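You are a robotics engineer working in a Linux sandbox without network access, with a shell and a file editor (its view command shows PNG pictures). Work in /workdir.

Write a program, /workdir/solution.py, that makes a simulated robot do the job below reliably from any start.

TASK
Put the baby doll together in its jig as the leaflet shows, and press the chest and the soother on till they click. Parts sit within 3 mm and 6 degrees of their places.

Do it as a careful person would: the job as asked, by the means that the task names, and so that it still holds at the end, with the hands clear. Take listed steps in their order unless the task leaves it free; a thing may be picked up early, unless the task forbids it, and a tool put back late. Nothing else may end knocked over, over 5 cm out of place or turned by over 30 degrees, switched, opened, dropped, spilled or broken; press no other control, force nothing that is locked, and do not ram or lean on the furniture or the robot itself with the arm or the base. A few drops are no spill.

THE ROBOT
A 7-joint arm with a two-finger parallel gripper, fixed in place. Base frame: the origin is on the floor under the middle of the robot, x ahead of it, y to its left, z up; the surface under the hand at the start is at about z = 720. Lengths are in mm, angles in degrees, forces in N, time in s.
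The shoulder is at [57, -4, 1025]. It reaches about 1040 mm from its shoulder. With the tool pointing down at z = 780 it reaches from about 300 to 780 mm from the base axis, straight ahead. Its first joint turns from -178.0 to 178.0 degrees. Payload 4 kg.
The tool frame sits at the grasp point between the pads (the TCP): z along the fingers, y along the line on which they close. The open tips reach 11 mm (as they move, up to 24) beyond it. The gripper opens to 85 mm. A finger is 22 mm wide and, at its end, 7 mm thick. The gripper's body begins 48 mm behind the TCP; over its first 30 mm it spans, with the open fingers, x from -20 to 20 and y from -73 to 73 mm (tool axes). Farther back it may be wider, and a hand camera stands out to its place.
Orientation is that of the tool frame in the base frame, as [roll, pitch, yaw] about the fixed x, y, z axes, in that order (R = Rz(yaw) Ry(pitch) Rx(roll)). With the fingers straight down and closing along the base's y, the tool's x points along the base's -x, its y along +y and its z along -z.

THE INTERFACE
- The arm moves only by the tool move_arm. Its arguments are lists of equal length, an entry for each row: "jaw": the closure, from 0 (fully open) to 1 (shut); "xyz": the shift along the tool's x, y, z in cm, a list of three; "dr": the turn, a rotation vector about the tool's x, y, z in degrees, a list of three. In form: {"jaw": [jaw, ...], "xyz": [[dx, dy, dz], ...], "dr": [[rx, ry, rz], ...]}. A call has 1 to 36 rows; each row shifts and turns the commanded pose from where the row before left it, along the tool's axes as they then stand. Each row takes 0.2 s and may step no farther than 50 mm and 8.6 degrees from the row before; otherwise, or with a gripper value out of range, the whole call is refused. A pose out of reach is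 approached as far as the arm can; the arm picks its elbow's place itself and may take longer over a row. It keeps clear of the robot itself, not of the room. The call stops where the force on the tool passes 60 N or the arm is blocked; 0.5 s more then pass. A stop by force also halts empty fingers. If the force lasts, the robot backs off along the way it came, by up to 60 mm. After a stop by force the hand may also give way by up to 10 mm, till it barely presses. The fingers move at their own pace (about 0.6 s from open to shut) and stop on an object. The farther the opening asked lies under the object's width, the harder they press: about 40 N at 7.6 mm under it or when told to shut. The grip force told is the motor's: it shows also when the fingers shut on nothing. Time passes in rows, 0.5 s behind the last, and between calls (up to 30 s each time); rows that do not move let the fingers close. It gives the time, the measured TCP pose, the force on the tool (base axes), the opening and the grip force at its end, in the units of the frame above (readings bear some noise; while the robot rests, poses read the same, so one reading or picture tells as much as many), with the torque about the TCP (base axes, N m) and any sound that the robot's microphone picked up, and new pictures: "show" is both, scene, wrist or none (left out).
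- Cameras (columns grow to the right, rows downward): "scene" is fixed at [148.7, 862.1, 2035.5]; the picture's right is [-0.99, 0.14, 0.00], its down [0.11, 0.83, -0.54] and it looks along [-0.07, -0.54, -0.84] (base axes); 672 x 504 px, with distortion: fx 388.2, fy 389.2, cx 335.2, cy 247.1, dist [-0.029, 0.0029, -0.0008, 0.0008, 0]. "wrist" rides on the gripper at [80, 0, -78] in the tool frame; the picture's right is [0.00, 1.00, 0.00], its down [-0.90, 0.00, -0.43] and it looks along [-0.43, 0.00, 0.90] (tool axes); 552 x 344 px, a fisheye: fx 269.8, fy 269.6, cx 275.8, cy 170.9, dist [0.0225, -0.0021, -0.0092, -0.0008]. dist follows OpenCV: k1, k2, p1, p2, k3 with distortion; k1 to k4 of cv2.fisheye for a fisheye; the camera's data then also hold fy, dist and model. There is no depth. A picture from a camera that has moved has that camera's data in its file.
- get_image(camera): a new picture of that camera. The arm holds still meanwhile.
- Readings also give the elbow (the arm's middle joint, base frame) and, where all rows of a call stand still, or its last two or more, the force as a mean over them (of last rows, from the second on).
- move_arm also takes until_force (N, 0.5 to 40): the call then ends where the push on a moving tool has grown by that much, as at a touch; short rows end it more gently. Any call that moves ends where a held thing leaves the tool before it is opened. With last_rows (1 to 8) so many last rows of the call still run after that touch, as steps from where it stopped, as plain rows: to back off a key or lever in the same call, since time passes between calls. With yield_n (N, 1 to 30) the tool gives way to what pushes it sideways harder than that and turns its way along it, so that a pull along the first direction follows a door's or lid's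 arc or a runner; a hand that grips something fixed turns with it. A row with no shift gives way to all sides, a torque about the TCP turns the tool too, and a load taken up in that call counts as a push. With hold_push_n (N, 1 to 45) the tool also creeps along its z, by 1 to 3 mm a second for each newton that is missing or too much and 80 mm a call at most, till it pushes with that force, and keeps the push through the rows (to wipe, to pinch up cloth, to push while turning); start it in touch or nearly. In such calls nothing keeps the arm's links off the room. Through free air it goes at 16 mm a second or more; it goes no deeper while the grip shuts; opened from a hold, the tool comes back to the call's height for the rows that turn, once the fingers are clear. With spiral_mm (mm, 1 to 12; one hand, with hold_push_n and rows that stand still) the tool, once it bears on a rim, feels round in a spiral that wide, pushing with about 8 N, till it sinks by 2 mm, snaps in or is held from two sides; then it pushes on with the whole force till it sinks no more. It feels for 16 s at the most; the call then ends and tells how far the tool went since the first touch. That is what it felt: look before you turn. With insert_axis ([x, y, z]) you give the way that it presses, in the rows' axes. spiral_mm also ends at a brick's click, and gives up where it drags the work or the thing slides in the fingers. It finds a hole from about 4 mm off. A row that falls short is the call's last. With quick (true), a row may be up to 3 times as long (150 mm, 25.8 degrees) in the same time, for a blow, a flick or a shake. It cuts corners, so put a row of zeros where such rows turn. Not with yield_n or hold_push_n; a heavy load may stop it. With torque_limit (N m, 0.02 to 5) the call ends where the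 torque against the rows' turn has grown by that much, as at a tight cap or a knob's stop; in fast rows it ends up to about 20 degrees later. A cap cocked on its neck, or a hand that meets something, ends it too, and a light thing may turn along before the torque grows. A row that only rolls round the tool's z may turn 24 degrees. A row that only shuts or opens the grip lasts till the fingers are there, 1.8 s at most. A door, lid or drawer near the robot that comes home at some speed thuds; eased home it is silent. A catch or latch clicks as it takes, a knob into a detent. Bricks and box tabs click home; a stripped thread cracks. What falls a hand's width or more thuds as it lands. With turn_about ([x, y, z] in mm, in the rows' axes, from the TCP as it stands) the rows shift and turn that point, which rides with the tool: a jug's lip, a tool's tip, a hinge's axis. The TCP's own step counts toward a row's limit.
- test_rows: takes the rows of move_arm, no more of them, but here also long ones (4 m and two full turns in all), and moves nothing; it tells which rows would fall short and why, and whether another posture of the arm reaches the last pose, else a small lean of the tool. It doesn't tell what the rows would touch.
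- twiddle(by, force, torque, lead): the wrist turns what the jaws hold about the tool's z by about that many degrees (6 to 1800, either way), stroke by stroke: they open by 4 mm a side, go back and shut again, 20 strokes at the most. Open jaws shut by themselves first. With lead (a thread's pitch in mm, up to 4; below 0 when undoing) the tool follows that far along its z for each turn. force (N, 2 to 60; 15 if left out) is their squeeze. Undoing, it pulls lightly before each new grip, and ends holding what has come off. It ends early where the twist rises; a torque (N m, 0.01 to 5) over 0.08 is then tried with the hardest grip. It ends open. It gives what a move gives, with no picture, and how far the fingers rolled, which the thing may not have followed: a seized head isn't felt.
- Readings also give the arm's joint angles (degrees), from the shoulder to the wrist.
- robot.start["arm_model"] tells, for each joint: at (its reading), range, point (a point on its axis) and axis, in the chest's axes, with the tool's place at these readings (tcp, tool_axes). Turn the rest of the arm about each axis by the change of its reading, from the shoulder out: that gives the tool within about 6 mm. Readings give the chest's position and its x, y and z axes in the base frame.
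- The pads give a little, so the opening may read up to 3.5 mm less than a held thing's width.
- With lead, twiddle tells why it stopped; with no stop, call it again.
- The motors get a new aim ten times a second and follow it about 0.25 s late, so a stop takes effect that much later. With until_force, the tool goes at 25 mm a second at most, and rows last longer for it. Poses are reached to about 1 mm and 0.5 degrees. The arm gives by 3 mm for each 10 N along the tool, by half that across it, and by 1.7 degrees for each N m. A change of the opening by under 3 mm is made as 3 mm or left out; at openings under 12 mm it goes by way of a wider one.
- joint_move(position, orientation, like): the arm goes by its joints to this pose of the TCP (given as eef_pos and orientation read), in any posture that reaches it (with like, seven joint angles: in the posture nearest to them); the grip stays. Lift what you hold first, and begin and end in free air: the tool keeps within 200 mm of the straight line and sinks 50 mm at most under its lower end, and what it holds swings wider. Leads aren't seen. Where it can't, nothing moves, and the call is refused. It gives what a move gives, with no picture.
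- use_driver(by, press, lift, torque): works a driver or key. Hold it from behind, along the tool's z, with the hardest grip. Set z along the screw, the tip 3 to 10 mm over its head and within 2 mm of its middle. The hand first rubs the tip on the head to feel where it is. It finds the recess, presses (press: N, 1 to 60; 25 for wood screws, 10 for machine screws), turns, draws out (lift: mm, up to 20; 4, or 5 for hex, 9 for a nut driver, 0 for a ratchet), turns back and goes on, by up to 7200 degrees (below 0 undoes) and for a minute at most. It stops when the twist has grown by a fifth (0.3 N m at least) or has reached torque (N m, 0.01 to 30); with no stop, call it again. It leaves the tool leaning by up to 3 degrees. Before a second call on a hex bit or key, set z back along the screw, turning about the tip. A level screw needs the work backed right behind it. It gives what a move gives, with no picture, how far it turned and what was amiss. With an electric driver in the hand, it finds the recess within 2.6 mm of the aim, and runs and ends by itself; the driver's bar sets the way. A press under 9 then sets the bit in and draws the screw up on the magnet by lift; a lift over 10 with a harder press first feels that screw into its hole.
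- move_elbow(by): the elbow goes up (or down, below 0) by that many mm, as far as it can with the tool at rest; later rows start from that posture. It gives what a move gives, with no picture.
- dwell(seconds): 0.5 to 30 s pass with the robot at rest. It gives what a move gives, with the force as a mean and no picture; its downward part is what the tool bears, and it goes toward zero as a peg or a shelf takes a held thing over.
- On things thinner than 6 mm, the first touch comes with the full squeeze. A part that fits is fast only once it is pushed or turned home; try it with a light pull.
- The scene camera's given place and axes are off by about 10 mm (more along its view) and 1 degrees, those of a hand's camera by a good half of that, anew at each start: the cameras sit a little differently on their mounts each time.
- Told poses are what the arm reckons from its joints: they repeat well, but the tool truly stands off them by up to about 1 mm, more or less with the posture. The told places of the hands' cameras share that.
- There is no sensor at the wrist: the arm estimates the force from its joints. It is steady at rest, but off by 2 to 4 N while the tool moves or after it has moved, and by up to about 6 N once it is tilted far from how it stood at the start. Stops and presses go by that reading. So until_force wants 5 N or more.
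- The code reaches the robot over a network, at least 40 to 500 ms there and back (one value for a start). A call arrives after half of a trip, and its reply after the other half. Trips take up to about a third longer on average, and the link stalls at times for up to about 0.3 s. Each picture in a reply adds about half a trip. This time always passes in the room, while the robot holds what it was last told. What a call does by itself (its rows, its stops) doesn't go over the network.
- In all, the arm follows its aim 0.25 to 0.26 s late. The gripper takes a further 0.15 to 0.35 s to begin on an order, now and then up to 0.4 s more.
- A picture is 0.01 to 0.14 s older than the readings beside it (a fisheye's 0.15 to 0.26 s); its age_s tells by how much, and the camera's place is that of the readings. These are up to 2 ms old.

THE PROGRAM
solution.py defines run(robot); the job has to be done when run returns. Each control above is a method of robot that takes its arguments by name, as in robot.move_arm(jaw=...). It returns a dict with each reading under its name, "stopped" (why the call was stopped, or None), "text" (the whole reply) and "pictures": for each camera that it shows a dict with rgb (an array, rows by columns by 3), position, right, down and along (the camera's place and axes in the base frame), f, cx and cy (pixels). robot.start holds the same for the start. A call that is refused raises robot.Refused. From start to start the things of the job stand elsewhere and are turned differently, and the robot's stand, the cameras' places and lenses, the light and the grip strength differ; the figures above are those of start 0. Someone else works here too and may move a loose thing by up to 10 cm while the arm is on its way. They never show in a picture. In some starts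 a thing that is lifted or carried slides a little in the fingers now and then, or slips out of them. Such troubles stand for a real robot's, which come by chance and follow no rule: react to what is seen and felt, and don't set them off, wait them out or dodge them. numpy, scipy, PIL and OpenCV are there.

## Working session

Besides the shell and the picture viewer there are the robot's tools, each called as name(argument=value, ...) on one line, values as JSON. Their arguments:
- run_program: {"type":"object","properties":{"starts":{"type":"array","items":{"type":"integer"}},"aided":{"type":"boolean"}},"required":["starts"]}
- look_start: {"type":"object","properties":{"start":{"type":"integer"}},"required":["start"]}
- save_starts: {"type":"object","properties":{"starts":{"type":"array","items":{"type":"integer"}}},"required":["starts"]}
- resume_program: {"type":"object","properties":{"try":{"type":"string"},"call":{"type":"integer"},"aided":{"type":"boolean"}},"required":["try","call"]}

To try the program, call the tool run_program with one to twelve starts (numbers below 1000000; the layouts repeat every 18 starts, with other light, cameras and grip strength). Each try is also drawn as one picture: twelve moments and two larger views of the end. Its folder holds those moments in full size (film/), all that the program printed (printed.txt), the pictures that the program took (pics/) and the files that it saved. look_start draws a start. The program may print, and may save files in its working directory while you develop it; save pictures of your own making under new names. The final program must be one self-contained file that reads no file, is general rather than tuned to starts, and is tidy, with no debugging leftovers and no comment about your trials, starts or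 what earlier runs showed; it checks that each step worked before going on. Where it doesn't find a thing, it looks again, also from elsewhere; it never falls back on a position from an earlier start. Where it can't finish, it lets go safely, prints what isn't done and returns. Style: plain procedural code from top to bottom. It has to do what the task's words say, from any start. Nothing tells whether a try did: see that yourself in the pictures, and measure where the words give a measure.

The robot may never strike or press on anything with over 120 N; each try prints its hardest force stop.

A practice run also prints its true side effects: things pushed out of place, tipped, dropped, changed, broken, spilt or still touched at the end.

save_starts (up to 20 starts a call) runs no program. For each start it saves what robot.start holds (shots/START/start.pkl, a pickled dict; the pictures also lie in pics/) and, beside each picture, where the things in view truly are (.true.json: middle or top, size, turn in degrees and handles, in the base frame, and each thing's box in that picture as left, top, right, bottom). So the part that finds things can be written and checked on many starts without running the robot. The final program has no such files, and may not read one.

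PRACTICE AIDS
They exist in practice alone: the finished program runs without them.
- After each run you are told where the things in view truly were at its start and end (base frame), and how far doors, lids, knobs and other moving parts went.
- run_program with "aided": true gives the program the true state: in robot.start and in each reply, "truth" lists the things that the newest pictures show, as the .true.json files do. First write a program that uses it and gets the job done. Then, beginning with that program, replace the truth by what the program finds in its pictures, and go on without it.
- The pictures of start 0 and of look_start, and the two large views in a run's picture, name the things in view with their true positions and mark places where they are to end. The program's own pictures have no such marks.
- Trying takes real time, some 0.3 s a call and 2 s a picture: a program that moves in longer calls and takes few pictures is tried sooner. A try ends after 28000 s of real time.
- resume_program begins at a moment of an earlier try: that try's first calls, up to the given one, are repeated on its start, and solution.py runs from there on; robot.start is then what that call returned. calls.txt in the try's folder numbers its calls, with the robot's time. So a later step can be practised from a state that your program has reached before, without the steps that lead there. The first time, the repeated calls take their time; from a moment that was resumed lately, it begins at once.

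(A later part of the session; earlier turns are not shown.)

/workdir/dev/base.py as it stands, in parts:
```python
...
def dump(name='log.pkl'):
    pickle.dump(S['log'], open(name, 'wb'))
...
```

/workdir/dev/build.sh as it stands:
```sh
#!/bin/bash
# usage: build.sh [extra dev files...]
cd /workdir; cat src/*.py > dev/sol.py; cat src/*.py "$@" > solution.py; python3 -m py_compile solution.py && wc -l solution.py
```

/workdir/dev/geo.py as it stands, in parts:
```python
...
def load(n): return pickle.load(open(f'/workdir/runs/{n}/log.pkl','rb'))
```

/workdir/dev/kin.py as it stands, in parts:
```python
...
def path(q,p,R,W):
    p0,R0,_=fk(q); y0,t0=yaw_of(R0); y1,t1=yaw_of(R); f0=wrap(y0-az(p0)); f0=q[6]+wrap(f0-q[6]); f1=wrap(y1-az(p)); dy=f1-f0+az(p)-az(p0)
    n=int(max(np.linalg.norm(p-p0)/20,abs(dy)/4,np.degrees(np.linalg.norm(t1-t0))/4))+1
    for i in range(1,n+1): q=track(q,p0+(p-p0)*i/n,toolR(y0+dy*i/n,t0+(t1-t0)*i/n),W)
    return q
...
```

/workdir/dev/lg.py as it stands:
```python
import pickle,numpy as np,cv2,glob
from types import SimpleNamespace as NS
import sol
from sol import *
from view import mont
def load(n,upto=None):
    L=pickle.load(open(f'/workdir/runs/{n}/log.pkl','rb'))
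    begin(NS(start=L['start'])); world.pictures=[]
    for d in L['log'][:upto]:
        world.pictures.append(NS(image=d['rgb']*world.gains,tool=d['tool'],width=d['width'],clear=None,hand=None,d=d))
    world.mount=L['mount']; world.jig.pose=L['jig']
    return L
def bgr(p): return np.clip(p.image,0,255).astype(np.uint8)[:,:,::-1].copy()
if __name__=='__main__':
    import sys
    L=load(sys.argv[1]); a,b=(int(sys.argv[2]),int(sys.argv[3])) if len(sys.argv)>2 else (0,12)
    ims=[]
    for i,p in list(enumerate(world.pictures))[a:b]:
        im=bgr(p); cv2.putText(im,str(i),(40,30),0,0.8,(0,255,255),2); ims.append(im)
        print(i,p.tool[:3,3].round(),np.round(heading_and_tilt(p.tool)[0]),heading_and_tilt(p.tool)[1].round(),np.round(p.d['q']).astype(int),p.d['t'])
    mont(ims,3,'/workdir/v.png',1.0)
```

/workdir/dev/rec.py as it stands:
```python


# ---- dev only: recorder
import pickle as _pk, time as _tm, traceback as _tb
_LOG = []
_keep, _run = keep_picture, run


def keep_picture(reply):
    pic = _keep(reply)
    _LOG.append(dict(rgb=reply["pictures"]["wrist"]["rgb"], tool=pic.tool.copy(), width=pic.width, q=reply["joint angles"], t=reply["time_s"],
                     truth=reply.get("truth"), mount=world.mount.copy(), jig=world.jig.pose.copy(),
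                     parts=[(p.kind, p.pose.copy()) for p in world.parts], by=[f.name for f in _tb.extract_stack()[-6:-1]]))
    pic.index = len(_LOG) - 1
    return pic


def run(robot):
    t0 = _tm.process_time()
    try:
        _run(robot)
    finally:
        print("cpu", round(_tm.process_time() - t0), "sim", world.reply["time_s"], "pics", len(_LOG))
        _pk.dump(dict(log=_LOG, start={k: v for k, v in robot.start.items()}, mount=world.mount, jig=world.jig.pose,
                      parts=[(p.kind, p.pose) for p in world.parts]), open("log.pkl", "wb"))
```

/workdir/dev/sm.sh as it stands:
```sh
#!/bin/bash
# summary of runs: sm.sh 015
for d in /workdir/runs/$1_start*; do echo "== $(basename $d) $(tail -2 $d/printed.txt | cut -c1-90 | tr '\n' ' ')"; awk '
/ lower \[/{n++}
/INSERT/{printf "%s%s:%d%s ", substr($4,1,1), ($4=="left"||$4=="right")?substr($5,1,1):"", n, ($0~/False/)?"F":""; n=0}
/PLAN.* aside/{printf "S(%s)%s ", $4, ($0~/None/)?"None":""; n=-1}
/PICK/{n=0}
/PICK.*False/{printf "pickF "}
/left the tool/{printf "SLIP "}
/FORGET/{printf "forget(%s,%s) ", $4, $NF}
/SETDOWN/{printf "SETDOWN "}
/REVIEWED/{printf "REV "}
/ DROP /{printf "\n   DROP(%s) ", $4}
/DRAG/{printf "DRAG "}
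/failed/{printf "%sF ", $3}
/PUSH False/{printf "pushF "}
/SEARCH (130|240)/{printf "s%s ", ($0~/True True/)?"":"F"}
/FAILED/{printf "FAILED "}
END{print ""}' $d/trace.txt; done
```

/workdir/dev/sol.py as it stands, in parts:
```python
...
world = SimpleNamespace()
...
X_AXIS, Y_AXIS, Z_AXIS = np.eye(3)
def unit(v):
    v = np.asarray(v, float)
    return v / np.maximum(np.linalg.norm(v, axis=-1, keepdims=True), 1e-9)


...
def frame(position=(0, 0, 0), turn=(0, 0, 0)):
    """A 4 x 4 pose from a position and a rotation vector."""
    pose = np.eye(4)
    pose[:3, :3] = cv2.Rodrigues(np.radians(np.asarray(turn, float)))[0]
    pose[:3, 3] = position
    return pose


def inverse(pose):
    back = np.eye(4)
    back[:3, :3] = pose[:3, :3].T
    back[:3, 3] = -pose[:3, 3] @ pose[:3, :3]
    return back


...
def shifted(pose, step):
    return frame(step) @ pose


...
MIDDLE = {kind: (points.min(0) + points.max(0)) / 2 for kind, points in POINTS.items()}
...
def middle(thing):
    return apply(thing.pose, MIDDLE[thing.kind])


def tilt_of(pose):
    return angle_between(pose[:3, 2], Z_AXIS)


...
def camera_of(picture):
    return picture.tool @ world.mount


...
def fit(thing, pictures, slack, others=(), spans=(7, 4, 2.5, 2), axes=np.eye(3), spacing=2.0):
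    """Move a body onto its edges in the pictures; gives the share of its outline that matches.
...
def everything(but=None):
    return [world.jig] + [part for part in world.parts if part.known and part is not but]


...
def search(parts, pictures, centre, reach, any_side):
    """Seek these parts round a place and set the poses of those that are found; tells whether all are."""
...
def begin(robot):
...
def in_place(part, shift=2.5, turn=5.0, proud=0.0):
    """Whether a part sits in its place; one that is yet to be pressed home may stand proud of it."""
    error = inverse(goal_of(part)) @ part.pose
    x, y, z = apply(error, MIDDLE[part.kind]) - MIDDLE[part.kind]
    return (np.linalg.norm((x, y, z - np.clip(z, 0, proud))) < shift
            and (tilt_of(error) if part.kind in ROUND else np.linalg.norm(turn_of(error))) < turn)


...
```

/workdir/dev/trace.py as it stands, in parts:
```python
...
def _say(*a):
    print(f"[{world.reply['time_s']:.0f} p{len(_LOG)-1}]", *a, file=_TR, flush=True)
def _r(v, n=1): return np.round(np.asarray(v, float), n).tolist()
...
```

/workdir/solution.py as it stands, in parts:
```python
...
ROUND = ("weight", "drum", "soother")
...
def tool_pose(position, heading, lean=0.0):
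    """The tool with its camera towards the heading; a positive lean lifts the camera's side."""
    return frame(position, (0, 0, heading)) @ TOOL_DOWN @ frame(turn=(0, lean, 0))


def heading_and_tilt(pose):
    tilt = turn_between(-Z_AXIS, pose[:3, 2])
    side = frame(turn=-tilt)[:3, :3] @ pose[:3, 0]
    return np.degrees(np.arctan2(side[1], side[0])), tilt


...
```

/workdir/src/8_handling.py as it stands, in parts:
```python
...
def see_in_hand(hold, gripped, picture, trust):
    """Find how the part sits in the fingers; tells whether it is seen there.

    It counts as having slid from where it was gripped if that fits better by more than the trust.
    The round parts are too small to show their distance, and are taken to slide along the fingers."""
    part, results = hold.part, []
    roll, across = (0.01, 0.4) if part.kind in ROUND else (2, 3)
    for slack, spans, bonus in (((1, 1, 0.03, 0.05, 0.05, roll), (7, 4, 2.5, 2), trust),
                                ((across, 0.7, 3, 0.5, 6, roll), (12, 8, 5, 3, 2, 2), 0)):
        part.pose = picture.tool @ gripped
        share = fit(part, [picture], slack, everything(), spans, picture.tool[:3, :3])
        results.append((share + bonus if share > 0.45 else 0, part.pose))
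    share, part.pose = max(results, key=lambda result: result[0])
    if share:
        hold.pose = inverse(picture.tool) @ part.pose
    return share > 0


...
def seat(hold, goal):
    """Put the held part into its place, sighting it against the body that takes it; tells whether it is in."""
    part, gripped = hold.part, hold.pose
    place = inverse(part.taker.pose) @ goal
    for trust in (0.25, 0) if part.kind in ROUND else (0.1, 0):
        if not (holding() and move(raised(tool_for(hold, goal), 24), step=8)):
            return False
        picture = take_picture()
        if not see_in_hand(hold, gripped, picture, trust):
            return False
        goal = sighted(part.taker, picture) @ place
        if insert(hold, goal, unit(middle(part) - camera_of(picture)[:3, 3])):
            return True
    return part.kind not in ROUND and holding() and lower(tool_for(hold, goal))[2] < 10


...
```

```bash
cd /workdir/dev && cat > s3.py <<'E'
# in-hand fit of round parts, with simulated slides
from h10 import *
import sol,re,os,collections
from multiprocessing import Pool
NM={"weight":"steel weight","drum":"voice drum","soother":"soother"}
def hyp(part,gripped,picture,slack,spans,grav):
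    side=picture.tool[:3,1]; ahead=unit(np.cross(Z_AXIS,side))
    part.pose=picture.tool@gripped
    sh=fit(part,[picture],slack,everything(),spans,np.c_[ahead,side,np.cross(ahead,side)] if grav else picture.tool[:3,:3])
    return sh,middle(part)
def job(run):
    out=[]
    L=pickle.load(open(f'/workdir/runs/{run}/log.pkl','rb')); log=L['log']
    if not any(d['truth'] for d in log[-3:]): return out
    begin(NS(start=L['start'])); txt=open(f'/workdir/runs/{run}/trace.txt').read(); last=-9
    for n,kind,mv,err in re.findall(r'p(\d+)\]   fit see_in_hand (weight|drum|soother) 1 sc \S+ mv (\[.*?\]) \[.*?\] ERR (\[.*?\])',txt)[::2]:
        rep=int(n)==last+1; last=int(n)
        d=log[int(n)]; ts=[t for t in d['truth'] or [] if t['name']==NM[kind] and np.linalg.norm(t['centre']-d['tool'][:3,3])<40 and t['tilt']<5]
        if not ts or rep: continue
        t=min(ts,key=lambda t:np.linalg.norm(t['centre']-d['tool'][:3,3]))
        world.mount=d['mount']; world.jig.pose=d['jig']
        for p,(_,pose) in zip(world.parts,d['parts']): p.pose=pose.copy(); p.known=True
        for p in world.parts: p.placed=in_place(p,5,15,4)
        part=next(p for p in world.parts if p.kind==kind and not p.placed)
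        pic=NS(image=d['rgb']*world.gains,tool=d['tool'],width=d['width'],clear=None,hand=None)
        m=re.search(rf'p{n}\]   fit sighted \w+ 1 sc (\S+) mv (\[.*?\]) \[.*?\] ERR (\[.*?\])',txt)
        te=np.zeros(3)
        if m:
            smv=np.array(eval(m.group(2))); te=np.array(eval(m.group(3)))-(0 if float(m.group(1))>0.8 and np.linalg.norm(smv)<1.5 else smv)
        for slide in (0,3,6):
            c=np.array(t['centre'])+eval(err)-eval(mv)+(0,0,slide)
            g=inverse(pic.tool)@frame(c-MIDDLE[kind])
            H={'T':hyp(part,g,pic,(1,1,0.03,0.05,0.05,0.01),(7,4,2.5,2),0),'Tg':hyp(part,g,pic,(1,1,0.03,0.05,0.05,0.01),(7,4,2.5,2),1),
               'S3':hyp(part,g,pic,(3,0.7,3,0.5,6,0.01),(12,8,5,3,2,2),0),'Sg':hyp(part,g,pic,(0.4,0.7,3,0.5,6,0.01),(12,8,5,3,2,2),1),
               'Sw':hyp(part,g,pic,(0.4,0.7,4,0.5,6,0.01),(18,12,8,5,3,2,2),1),'Sr':hyp(part,g,pic,(0.4,0.7,4,0.5,2,0.01),(18,12,8,5,3,2,2),1),'0':(1,c)}
            out.append(dict(kind=kind,slide=slide,run=run,n=n,lean=180-tilt_of(pic.tool),te=te,H={k:(v[0],v[1]-t['centre']) for k,v in H.items()}))
    return out
if __name__=='__main__':
    runs=[r for r in sorted(os.listdir('/workdir/runs')) if r[:3]>='012' and os.path.exists(f'/workdir/runs/{r}/log.pkl') and os.path.exists(f'/workdir/runs/{r}/trace.txt')]
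    with Pool(2) as P: R=sum(P.map(job,runs),[])
    pickle.dump(R,open('/tmp/s3.pkl','wb'))
E
cat > s5.py <<'E'
import pickle,numpy as np
R=pickle.load(open('/tmp/s3.pkl','rb'))
for kind in ('soother','weight','drum'):
    print(kind,sum(r['kind']==kind for r in R)//3)
    for a,b,tr in (('0','0',0),('T','S3',.25),('Tg','S3',.25),('T','Sg',.1),('Tg','Sg',.1),('Tg','Sw',.1),('Tg','Sr',.1),('Tg','Sr',0),('Sr','Sr',0)):
        s=f'   {a:2} {b:2} {tr:4}'
        for slide,lean in ((0,0),(0,1),(3,None),(6,None)):
            e=[];un=0
            for r in R:
                if r['kind']!=kind or r['slide']!=slide or lean is not None and (r['lean']>8)!=lean: continue
                c=[(r['H'][k][0]+bo if r['H'][k][0]>0.45 else 0,r['H'][k][1]) for k,bo in ((a,tr),(b,0))]
                sh,err=max(c,key=lambda x:x[0])
                if sh: e.append(np.hypot(*(err-r['te'])[:2]))
                else: un+=1
            s+=f' | s{slide} l{lean} n{len(e)}+{un} {np.percentile(e,[50,90,100]).round(1)}'
        print(s)
E
time python3 s3.py; python3 s5.py
```

```text
soother 54
   0  0     0 | s0 l0 n30+0 [0.6 1.  1.6] | s0 l1 n24+0 [  0.8   1.5 149.4] | s3 lNone n54+0 [  0.6   1.2 149.4] | s6 lNone n54+0 [  0.6   1.2 149.4]
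   T  S3 0.25 | s0 l0 n30+0 [0.7 1.2 1.7] | s0 l1 n18+6 [  0.7   1.6 149.3] | s3 lNone n47+7 [  1.5   2.7 149.5] | s6 lNone n48+6 [  1.3   3.3 149.7]
   Tg S3 0.25 | s0 l0 n30+0 [0.7 1.2 1.6] | s0 l1 n19+5 [  0.8   2.3 149.4] | s3 lNone n46+8 [  1.5   2.9 149.5] | s6 lNone n48+6 [  1.4   4.  149.7]
   T  Sg  0.1 | s0 l0 n30+0 [0.7 1.2 1.7] | s0 l1 n19+5 [  0.8   1.6 149.3] | s3 lNone n49+5 [  0.8   1.8 149.3] | s6 lNone n48+6 [  0.7   1.3 149.3]
   Tg Sg  0.1 | s0 l0 n30+0 [0.7 1.2 1.6] | s0 l1 n19+5 [  0.8   1.4 149.4] | s3 lNone n49+5 [  0.7   1.7 149.3] | s6 lNone n48+6 [  0.7   1.5 149.3]
   Tg Sw  0.1 | s0 l0 n30+0 [0.7 1.2 1.6] | s0 l1 n19+5 [  0.8   1.4 149.4] | s3 lNone n48+6 [  0.7   1.7 149.3] | s6 lNone n49+5 [  0.7   1.4 149.3]
   Tg Sr  0.1 | s0 l0 n30+0 [0.7 1.2 1.6] | s0 l1 n20+4 [  0.8   1.4 149.4] | s3 lNone n48+6 [  0.7   1.7 149.3] | s6 lNone n47+7 [  0.7   1.5 149.3]
   Tg Sr    0 | s0 l0 n30+0 [0.7 1.1 1.7] | s0 l1 n20+4 [  0.8   1.4 149.4] | s3 lNone n48+6 [  0.7   1.3 149.3] | s6 lNone n47+7 [  0.7   1.3 149.3]
   Sr Sr    0 | s0 l0 n30+0 [0.6 1.  1.7] | s0 l1 n19+5 [  0.8   1.4 149.3] | s3 lNone n48+6 [  0.7   1.2 149.3] | s6 lNone n47+7 [  0.7   1.2 149.3]
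weight 94
   0  0     0 | s0 l0 n89+0 [0.5 1.  1.2] | s0 l1 n5+0 [0.6 0.9 1. ] | s3 lNone n94+0 [0.5 1.  1.2] | s6 lNone n94+0 [0.5 1.  1.2]
   T  S3 0.25 | s0 l0 n89+0 [0.6 1.  1.9] | s0 l1 n5+0 [0.9 0.9 1. ] | s3 lNone n94+0 [1.7 2.6 3.3] | s6 lNone n93+1 [0.8 2.7 4.4]
   Tg S3 0.25 | s0 l0 n89+0 [0.6 1.  1.9] | s0 l1 n5+0 [0.9 1.  1. ] | s3 lNone n94+0 [1.7 2.6 3.3] | s6 lNone n93+1 [0.8 2.5 4.4]
   T  Sg  0.1 | s0 l0 n89+0 [0.6 1.  1.9] | s0 l1 n5+0 [0.9 0.9 1. ] | s3 lNone n94+0 [0.7 2.4 3.3] | s6 lNone n94+0 [0.5 1.  4.4]
   Tg Sg  0.1 | s0 l0 n89+0 [0.6 1.  1.9] | s0 l1 n5+0 [0.9 1.  1. ] | s3 lNone n94+0 [0.7 2.4 3.3] | s6 lNone n94+0 [0.5 1.  4.4]
   Tg Sw  0.1 | s0 l0 n89+0 [0.6 1.  1.9] | s0 l1 n5+0 [0.9 1.  1. ] | s3 lNone n94+0 [0.6 2.4 3.3] | s6 lNone n94+0 [0.5 1.  4.4]
   Tg Sr  0.1 | s0 l0 n89+0 [0.6 1.  1.9] | s0 l1 n5+0 [0.9 1.  1. ] | s3 lNone n94+0 [0.6 2.  3.3] | s6 lNone n94+0 [0.5 1.  4.4]
   Tg Sr    0 | s0 l0 n89+0 [0.6 0.9 1.2] | s0 l1 n5+0 [0.6 0.8 1. ] | s3 lNone n94+0 [0.5 0.9 1.8] | s6 lNone n94+0 [0.5 0.9 1.1]
   Sr Sr    0 | s0 l0 n89+0 [0.5 0.9 1.2] | s0 l1 n5+0 [0.7 0.8 0.9] | s3 lNone n94+0 [0.5 0.9 1.2] | s6 lNone n94+0 [0.5 0.9 1.1]
drum 56
   0  0     0 | s0 l0 n5+0 [0.3 0.6 0.7] | s0 l1 n51+0 [0.6 1.1 1.6] | s3 lNone n56+0 [0.6 1.1 1.6] | s6 lNone n56+0 [0.6 1.1 1.6]
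   T  S3 0.25 | s0 l0 n5+0 [0.5 0.6 0.6] | s0 l1 n51+0 [0.6 1.1 1.6] | s3 lNone n56+0 [1.  1.5 3. ] | s6 lNone n56+0 [0.9 2.  2.7]
   Tg S3 0.25 | s0 l0 n5+0 [0.5 0.6 0.6] | s0 l1 n51+0 [0.6 1.1 1.5] | s3 lNone n56+0 [1.  1.5 2.4] | s6 lNone n56+0 [0.9 2.  2.7]
   T  Sg  0.1 | s0 l0 n5+0 [0.5 0.6 0.6] | s0 l1 n51+0 [0.6 1.1 1.2] | s3 lNone n56+0 [0.6 1.1 1.6] | s6 lNone n56+0 [0.6 1.1 1.5]
   Tg Sg  0.1 | s0 l0 n5+0 [0.5 0.6 0.6] | s0 l1 n51+0 [0.6 1.1 1.2] | s3 lNone n56+0 [0.6 1.1 1.6] | s6 lNone n56+0 [0.6 1.1 1.5]
   Tg Sw  0.1 | s0 l0 n5+0 [0.5 0.6 0.6] | s0 l1 n51+0 [0.6 1.1 1.2] | s3 lNone n56+0 [0.7 1.1 1.6] | s6 lNone n56+0 [0.6 1.1 1.6]
   Tg Sr  0.1 | s0 l0 n5+0 [0.5 0.6 0.6] | s0 l1 n51+0 [0.6 1.1 1.2] | s3 lNone n56+0 [0.6 1.1 1.5] | s6 lNone n56+0 [0.7 1.1 1.5]
   Tg Sr    0 | s0 l0 n5+0 [0.5 0.6 0.6] | s0 l1 n51+0 [0.7 1.1 1.6] | s3 lNone n56+0 [0.6 1.1 1.5] | s6 lNone n56+0 [0.7 1.1 1.5]
   Sr Sr    0 | s0 l0 n5+0 [0.5 0.6 0.6] | s0 l1 n51+0 [0.7 1.1 1.6] | s3 lNone n56+0 [0.6 1.1 1.5] | s6 lNone n56+0 [0.7 1.1 1.5]
real	0m50.205s
user	1m36.850s
sys	0m1.777s
```

```bash
cd /workdir && python3 - <<'E'
p='src/8_handling.py'; s=open(p).read()
def rep(a,b):
    global s
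    assert s.count(a)==1,a
    s=s.replace(a,b)
a=s.index('    The round parts are too small'); b=s.index('        results.append((share + bonus')
s=s[:a]+'''    The round parts are too small to show their distance, and are taken to slide straight down."""
    part, results = hold.part, []
    tool, roll, slide = picture.tool, 2, (3, 0.7, 3, 0.5, 6)
    if part.kind in ROUND:
        tool, roll, slide = tool_pose((0, 0, 0), heading_and_tilt(tool)[0]), 0.01, (0.4, 0.7, 4, 0.5, 2)
    for slack, spans, bonus in (((1, 1, 0.03, 0.05, 0.05), (7, 4, 2.5, 2), trust), (slide, (12, 8, 5, 3, 2, 2), 0)):
        part.pose = picture.tool @ gripped
        share = fit(part, [picture], (*slack, roll), everything(), spans, tool[:3, :3])
'''+s[b:]
rep("for trust in (0.25, 0) if part.kind in ROUND else (0.1, 0):","for trust in (-0.1, 0.1) if part.kind in ROUND else (0.1, 0):")
open(p,'w').write(s)
E
dev/build.sh; awk 'length>120' solution.py; sed -n '/^def see_in_hand/,/^def set_down/p' src/8_handling.py; python3 - <<'E'
import pickle,numpy as np
R=pickle.load(open('/tmp/s3.pkl','rb'))
for kind in ('soother','weight','drum'):
    for h in ('T','Sr'):
        z=np.array([r['H'][h][1][2]-r['te'][2] for r in R if r['kind']==kind and r['slide']==0 and r['H'][h][0]>0.45]); print(kind,h,np.percentile(z,[0,5,50,95,100]).round(1))
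E
```

```text
2080 solution.py
def see_in_hand(hold, gripped, picture, trust):
    """Find how the part sits in the fingers; tells whether it is seen there.

    It counts as having slid from where it was gripped if that fits better by more than the trust.
    The round parts are too small to show their distance, and are taken to slide straight down."""
    part, results = hold.part, []
    tool, roll, slide = picture.tool, 2, (3, 0.7, 3, 0.5, 6)
    if part.kind in ROUND:
        tool, roll, slide = tool_pose((0, 0, 0), heading_and_tilt(tool)[0]), 0.01, (0.4, 0.7, 4, 0.5, 2)
    for slack, spans, bonus in (((1, 1, 0.03, 0.05, 0.05), (7, 4, 2.5, 2), trust), (slide, (12, 8, 5, 3, 2, 2), 0)):
        part.pose = picture.tool @ gripped
        share = fit(part, [picture], (*slack, roll), everything(), spans, tool[:3, :3])
        results.append((share + bonus if share > 0.45 else 0, part.pose))
    share, part.pose = max(results, key=lambda result: result[0])
    if share:
        hold.pose = inverse(picture.tool) @ part.pose
    return share > 0


def sighted(taker, picture):
    """The pose of the body that takes a part, corrected by a picture if that shows it well."""
    before = taker.pose
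    share = fit(taker, [picture], slack_for(taker, 1, 0.02, 0.01, 0.05), everything(), (4, 2.5, 2))
    seen, taker.pose = taker.pose, before
    return seen if share > 0.8 and np.linalg.norm((seen - before)[:3, 3]) < 1.5 else before


def lower(place):
    """Go down to a pose and on until the tool touches; gives where it then is, from that pose."""
    if move(raised(place, 10.5), step=2.5, until_force=6):
        move(raised(place, -5), step=1.0, until_force=5)
    return (tool_now() - place)[:3, 3]


def push_home(hardest):
    """From a touch, push straight down with growing force until it clicks; then ease off."""
    touch, idle = tool_now(), np.array(world.reply["wrist_force"])
    jacobian = forward(joints_now())[1]
    give = jacobian[:3] @ jacobian[2]
    for _ in range(26):
        force, drift = world.reply["wrist_force"] - idle, (tool_now() - touch)[:3, 3]
        if world.clicked or force[2] > hardest or drift[2] < -7:
            break
        step = -2 * give / give[2] * (0.6, 0.6, 1) + (0.3 * force - 0.7 * drift) * (1, 1, 0)
        if not send([shifted(world.aim, step)], rest=1):
            break
    move(tool_now(), step=3)
    return world.clicked


def insert(hold, goal, ray):
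    """Lower a part into its place. While it lands on the rim, lift it and try the likeliest spot left.

    The picture's ray tells the way in which the part's place is least sure."""
    kind, place = hold.part.kind, tool_for(hold, goal)
    entered, play = FITS[kind]
    slant = (ray @ goal[:3, :2]) / abs(ray[2])
    along = unit(slant)
    spots = plane((0, 0, 0), 15, 0.2).reshape(-1, 3)[:, :2]
    fits = np.linalg.norm((spots[:, None] - spots) / play, axis=-1) < 1
    untried, centre, bias, highest = np.ones(len(spots)), np.zeros(2), np.zeros(2), -np.inf
    for _ in range(9 if kind in ROUND else 4):
        spread = np.hypot((spots - centre) @ along / 0.8, (spots - centre) @ (-along[1], along[0]) / 0.45)
        spot = spots[(fits @ (untried / (1 + spread ** 2 / 6) ** 4)).argmax()]
        aim = shifted(place, goal[:3, :2] @ (spot - bias))
        move(raised(aim, 15), step=5)
        reached = (lower(aim) + (aim - place)[:3, 3]) @ goal[:3, :3]
        if not holding() or reached[2] > 14:
            break
        inside = world.clicked or reached[2] < max(entered, highest - 4)
        if inside and kind != "soother":
            return True
        if inside:
            if push_home(HELD_PUSH):
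                move(raised(aim, -0.5), step=1.5)
                return True
            entered = reached[2] - 2
        highest = max(highest, reached[2])
        if kind in RIMS:
            centre = -0.7 * np.clip(highest - RIMS[kind], -3, 3) * along * min(np.linalg.norm(slant), 1.3)
        untried[np.linalg.norm((spots - reached[:2]) / play, axis=1) < 1] *= 0.2
        bias += 0.4 * (reached[:2] - spot)
        move(raised(world.aim, 3), step=3)
    return False


def seat(hold, goal):
    """Put the held part into its place, sighting it against the body that takes it; tells whether it is in."""
    part, gripped = hold.part, hold.pose
    place = inverse(part.taker.pose) @ goal
    for trust in (-0.1, 0.1) if part.kind in ROUND else (0.1, 0):
        if not (holding() and move(raised(tool_for(hold, goal), 24), step=8)):
            return False
        picture = take_picture()
        if not see_in_hand(hold, gripped, picture, trust):
            return False
        goal = sighted(part.taker, picture) @ place
        if insert(hold, goal, unit(middle(part) - camera_of(picture)[:3, 3])):
            return True
    return part.kind not in ROUND and holding() and lower(tool_for(hold, goal))[2] < 10


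def set_down(hold):
soother T [-8.1 -0.9 -0.1  0.8  0.9]
soother Sr [-8.  -1.4 -0.6  0.5  0.8]
weight T [-0.7 -0.5  0.2  0.7  2.7]
weight Sr [-1.1 -0.8 -0.   0.6  2. ]
drum T [-0.9 -0.5  0.2  0.7  1.4]
drum Sr [-1.8 -1.1 -0.5  0.2  0.4]
```

```bash
cd /workdir && cat > dev/err1.py <<'E'


# ---- dev only: falsifies the first two in-hand estimates of the soother
_see, _count = see_in_hand, [0]
def see_in_hand(hold, gripped, picture, trust):
    seen = _see(hold, gripped, picture, trust)
    if seen and hold.part.kind == "soother" and _count[0] < 2:
        step = (5, 3.5)[_count[0]] * unit(middle(hold.part) - camera_of(picture)[:3, 3]); _count[0] += 1
        hold.part.pose = shifted(hold.part.pose, step); hold.pose = inverse(picture.tool) @ hold.part.pose
        _say("FALSIFIED", _r(step))
    return seen
E
dev/build.sh dev/rec.py dev/trace.py dev/err1.py
```

```text
2178 solution.py
```

run_program(starts=[137,135,139,132], aided=true)

```text
start 137: the program ran to its end; ended at 834 s after 406 calls; force stops 0; side effects: none; picture: runs/034_start137/film.png
truly, at the start (base frame, mm): doll back middle [414.0, 201.0, 732.0], turned -121.0 degrees; right doll leg middle [449.0, -68.0, 736.0], turned -30.0 degrees; right doll arm middle [512.0, 37.0, 729.0], turned 171.0 degrees; left doll leg middle [619.0, -183.0, 736.0], turned -108.0 degrees; left doll arm middle [769.0, 154.0, 729.0], turned -21.0 degrees; doll head middle [562.0, 372.0, 750.0], turned -117.0 degrees; steel weight middle [774.0, 5.0, 733.0], turned 13.0 degrees; voice drum middle [687.0, -78.0, 733.0], turned 3.0 degrees; doll chest middle [656.0, 278.0, 728.0], turned 95.0 degrees; leaflet middle [927.0, 159.0, 853.0], turned -90.0 degrees
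truly, at the end (base frame, mm): doll back middle [658.0, 93.0, 745.0], turned -90.0 degrees; right doll leg middle [639.0, 18.0, 752.0], turned -90.0 degrees; right doll arm middle [610.0, 129.0, 748.0], turned -89.0 degrees; left doll leg middle [678.0, 18.0, 752.0], turned -90.0 degrees; left doll arm middle [706.0, 129.0, 748.0], turned -91.0 degrees; doll head middle [657.0, 160.0, 756.0], turned -89.0 degrees; doll chest middle [658.0, 93.0, 760.0], turned -90.0 degrees; soother middle [658.0, 149.0, 786.0], turned -85.0 degrees; leaflet middle [927.0, 159.0, 853.0], turned -90.0 degrees; parts holder middle [738.0, -145.0, 726.0], turned -90.0 degrees
The doll is together; the chest and the soother have clicked.
cpu 50 sim 834.0 pics 108

start 135: the program ran to its end; ended at 748 s after 376 calls; force stops 0; side effects: none; picture: runs/034_start135/film.png
truly, at the start (base frame, mm): doll back middle [532.0, 381.0, 732.0], turned 34.0 degrees; right doll leg middle [457.0, -170.0, 736.0], turned 16.0 degrees; right doll arm middle [741.0, 324.0, 729.0], turned 85.0 degrees; left doll leg middle [615.0, -142.0, 736.0], turned -64.0 degrees; left doll arm middle [550.0, 64.0, 729.0], turned 114.0 degrees; doll head middle [502.0, -24.0, 750.0], turned -10.0 degrees; steel weight middle [478.0, 65.0, 733.0], turned 104.0 degrees; voice drum middle [780.0, 85.0, 733.0], turned 126.0 degrees; doll chest middle [405.0, 173.0, 728.0], turned 31.0 degrees; soother middle [589.0, 6.0, 734.0], turned 93.0 degrees
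truly, at the end (base frame, mm): doll back middle [658.0, 92.0, 745.0], turned -90.0 degrees; right doll leg middle [639.0, 19.0, 752.0], turned -89.0 degrees; right doll arm middle [610.0, 129.0, 748.0], turned -88.0 degrees; left doll leg middle [678.0, 19.0, 752.0], turned -90.0 degrees; left doll arm middle [704.0, 130.0, 748.0], turned -93.0 degrees; doll head middle [657.0, 159.0, 756.0], turned -89.0 degrees; doll chest middle [658.0, 92.0, 760.0], turned -90.0 degrees; soother middle [657.0, 148.0, 786.0], turned 63.0 degrees; leaflet middle [929.0, 61.0, 853.0], turned -90.0 degrees; parts holder middle [738.0, -145.0, 726.0], turned -90.0 degrees; headboard middle [648.0, -295.0, 773.0], turned -90.0 degrees; footboard middle [648.0, -345.0, 773.0], turned -90.0 degrees
The doll is together; the chest and the soother have clicked.
cpu 49 sim 748.4 pics 101

start 139: the program ran to its end; ended at 1006 s after 483 calls; force stops 0; side effects: none; picture: runs/034_start139/film.png
truly, at the start (base frame, mm): doll back middle [873.0, 245.0, 732.0], turned -176.0 degrees; right doll leg middle [485.0, -160.0, 736.0], turned 102.0 degrees; right doll arm middle [443.0, 139.0, 729.0], turned -35.0 degrees; left doll leg middle [607.0, -281.0, 736.0], turned -124.0 degrees; left doll arm middle [574.0, 234.0, 729.0], turned 118.0 degrees; doll head middle [534.0, -2.0, 750.0], turned -31.0 degrees; steel weight middle [587.0, -200.0, 733.0], turned 107.0 degrees; steel weight middle [637.0, -367.0, 733.0], turned 118.0 degrees; voice drum middle [579.0, -102.0, 738.0], turned 22.0 degrees; doll chest middle [685.0, 160.0, 728.0], turned 64.0 degrees; soother middle [794.0, -349.0, 728.0], turned 168.0 degrees; headboard middle [648.0, -445.0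, 773.0], turned -90.0 degrees; parts holder middle [738.0, -295.0, 726.0], turned -90.0 degrees; footboard middle [648.0, -495.0, 773.0], turned -90.0 degrees; spindle middle [618.0, -545.0, 767.0], turned -90.0 degrees; peg holder middle [648.0, -516.0, 728.0], turned -90.0 degrees
truly, at the end (base frame, mm): doll back middle [658.0, -57.0, 745.0], turned -91.0 degrees; right doll leg middle [639.0, -132.0, 752.0], turned -90.0 degrees; right doll arm middle [612.0, -21.0, 748.0], turned -88.0 degrees; left doll leg middle [678.0, -132.0, 752.0], turned -90.0 degrees; left doll arm middle [705.0, -21.0, 748.0], turned -91.0 degrees; doll head middle [659.0, 11.0, 756.0], turned -91.0 degrees; doll chest middle [658.0, -57.0, 760.0], turned -91.0 degrees; soother middle [659.0, -1.0, 785.0], turned -132.0 degrees; leaflet middle [912.0, -62.0, 853.0], turned -95.0 degrees; parts holder middle [738.0, -295.0, 726.0], turned -90.0 degrees
The soother cannot go where it was meant to, and is set down.
The doll is together; the chest and the soother have clicked.
cpu 67 sim 1005.8 pics 127

start 132: the program ran to its end; ended at 1037 s after 501 calls; force stops 0; side effects: none; picture: runs/034_start132/film.png
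truly, at the start (base frame, mm): doll back middle [563.0, 486.0, 732.0], turned 44.0 degrees; right doll leg middle [494.0, -65.0, 736.0], turned -52.0 degrees; right doll arm middle [778.0, 294.0, 729.0], turned -150.0 degrees; left doll leg middle [637.0, -76.0, 736.0], turned -110.0 degrees; left doll arm middle [533.0, 244.0, 729.0], turned 157.0 degrees; doll head middle [408.0, 320.0, 750.0], turned 30.0 degrees; steel weight middle [676.0, 217.0, 745.0], turned 133.0 degrees; steel weight middle [781.0, 215.0, 733.0], turned 69.0 degrees; voice drum middle [573.0, -100.0, 733.0], turned 13.0 degrees; doll chest middle [696.0, 394.0, 728.0], turned 17.0 degrees
truly, at the end (base frame, mm): doll back middle [658.0, 192.0, 745.0], turned -90.0 degrees; right doll leg middle [639.0, 118.0, 752.0], turned -90.0 degrees; right doll arm middle [610.0, 230.0, 748.0], turned -89.0 degrees; left doll leg middle [678.0, 118.0, 752.0], turned -90.0 degrees; left doll arm middle [705.0, 230.0, 748.0], turned -90.0 degrees; doll head middle [656.0, 260.0, 756.0], turned -88.0 degrees; doll chest middle [658.0, 192.0, 760.0], turned -89.0 degrees; soother middle [657.0, 248.0, 786.0], turned 133.0 degrees; leaflet middle [927.0, 185.0, 853.0], turned -90.0 degrees; parts holder middle [738.0, -45.0, 726.0], turned -90.0 degrees; headboard middle [648.0, -195.0, 773.0], turned -90.0 degrees; footboard middle [648.0, -245.0, 773.0], turned -90.0 degrees
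The fingers have missed the drum.
The doll is together; the chest and the soother have clicked.
cpu 64 sim 1037.0 pics 137
```

```bash
cd /workdir && dev/build.sh && wc -l solution.py && awk 'length>120' solution.py | wc -l && grep -n "err1\|trace\|pickle\|open(" solution.py | head; ls runs | tail -5; python3 -m pyflakes solution.py 2>/dev/null | head
```

```text
2080 solution.py
2080 solution.py
0
033_start137
034_start132
034_start135
034_start137
034_start139
```

```bash
cd /workdir && dev/sm.sh 034 2>&1 | head -80
```

```text
== 034_start132 The doll is together; the chest and the soother have clicked. cpu 64 sim 1037.0 pics 137 
s S(weight) b:1 w:1 w:1 pickF s REV d:1 rl:1 ll:1 S(right) ra:1 la:1 h:1 c:1 pushF s:9F pushF s:2 
== 034_start135 The doll is together; the chest and the soother have clicked. cpu 49 sim 748.4 pics 101 
b:2 w:1 w:1 d:1 rl:1 ll:1 ra:1 la:1 h:1 c:1 pushF s:6 
== 034_start137 The doll is together; the chest and the soother have clicked. cpu 50 sim 834.0 pics 108 
b:1 w:1 w:1 s S(drum) d:1 rl:1 ll:1 ra:1 la:1 h:1 c:1 pushF s:7 
== 034_start139 The doll is together; the chest and the soother have clicked. cpu 67 sim 1005.8 pics 127 
S(back) b:1 w:1 w:1 s S(drum) d:4 rl:1 ll:1 S(head) ra:1 S(left) la:1 h:1 c:1 SETDOWN forget(soother,transfer) s REV pushF s:2 
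```

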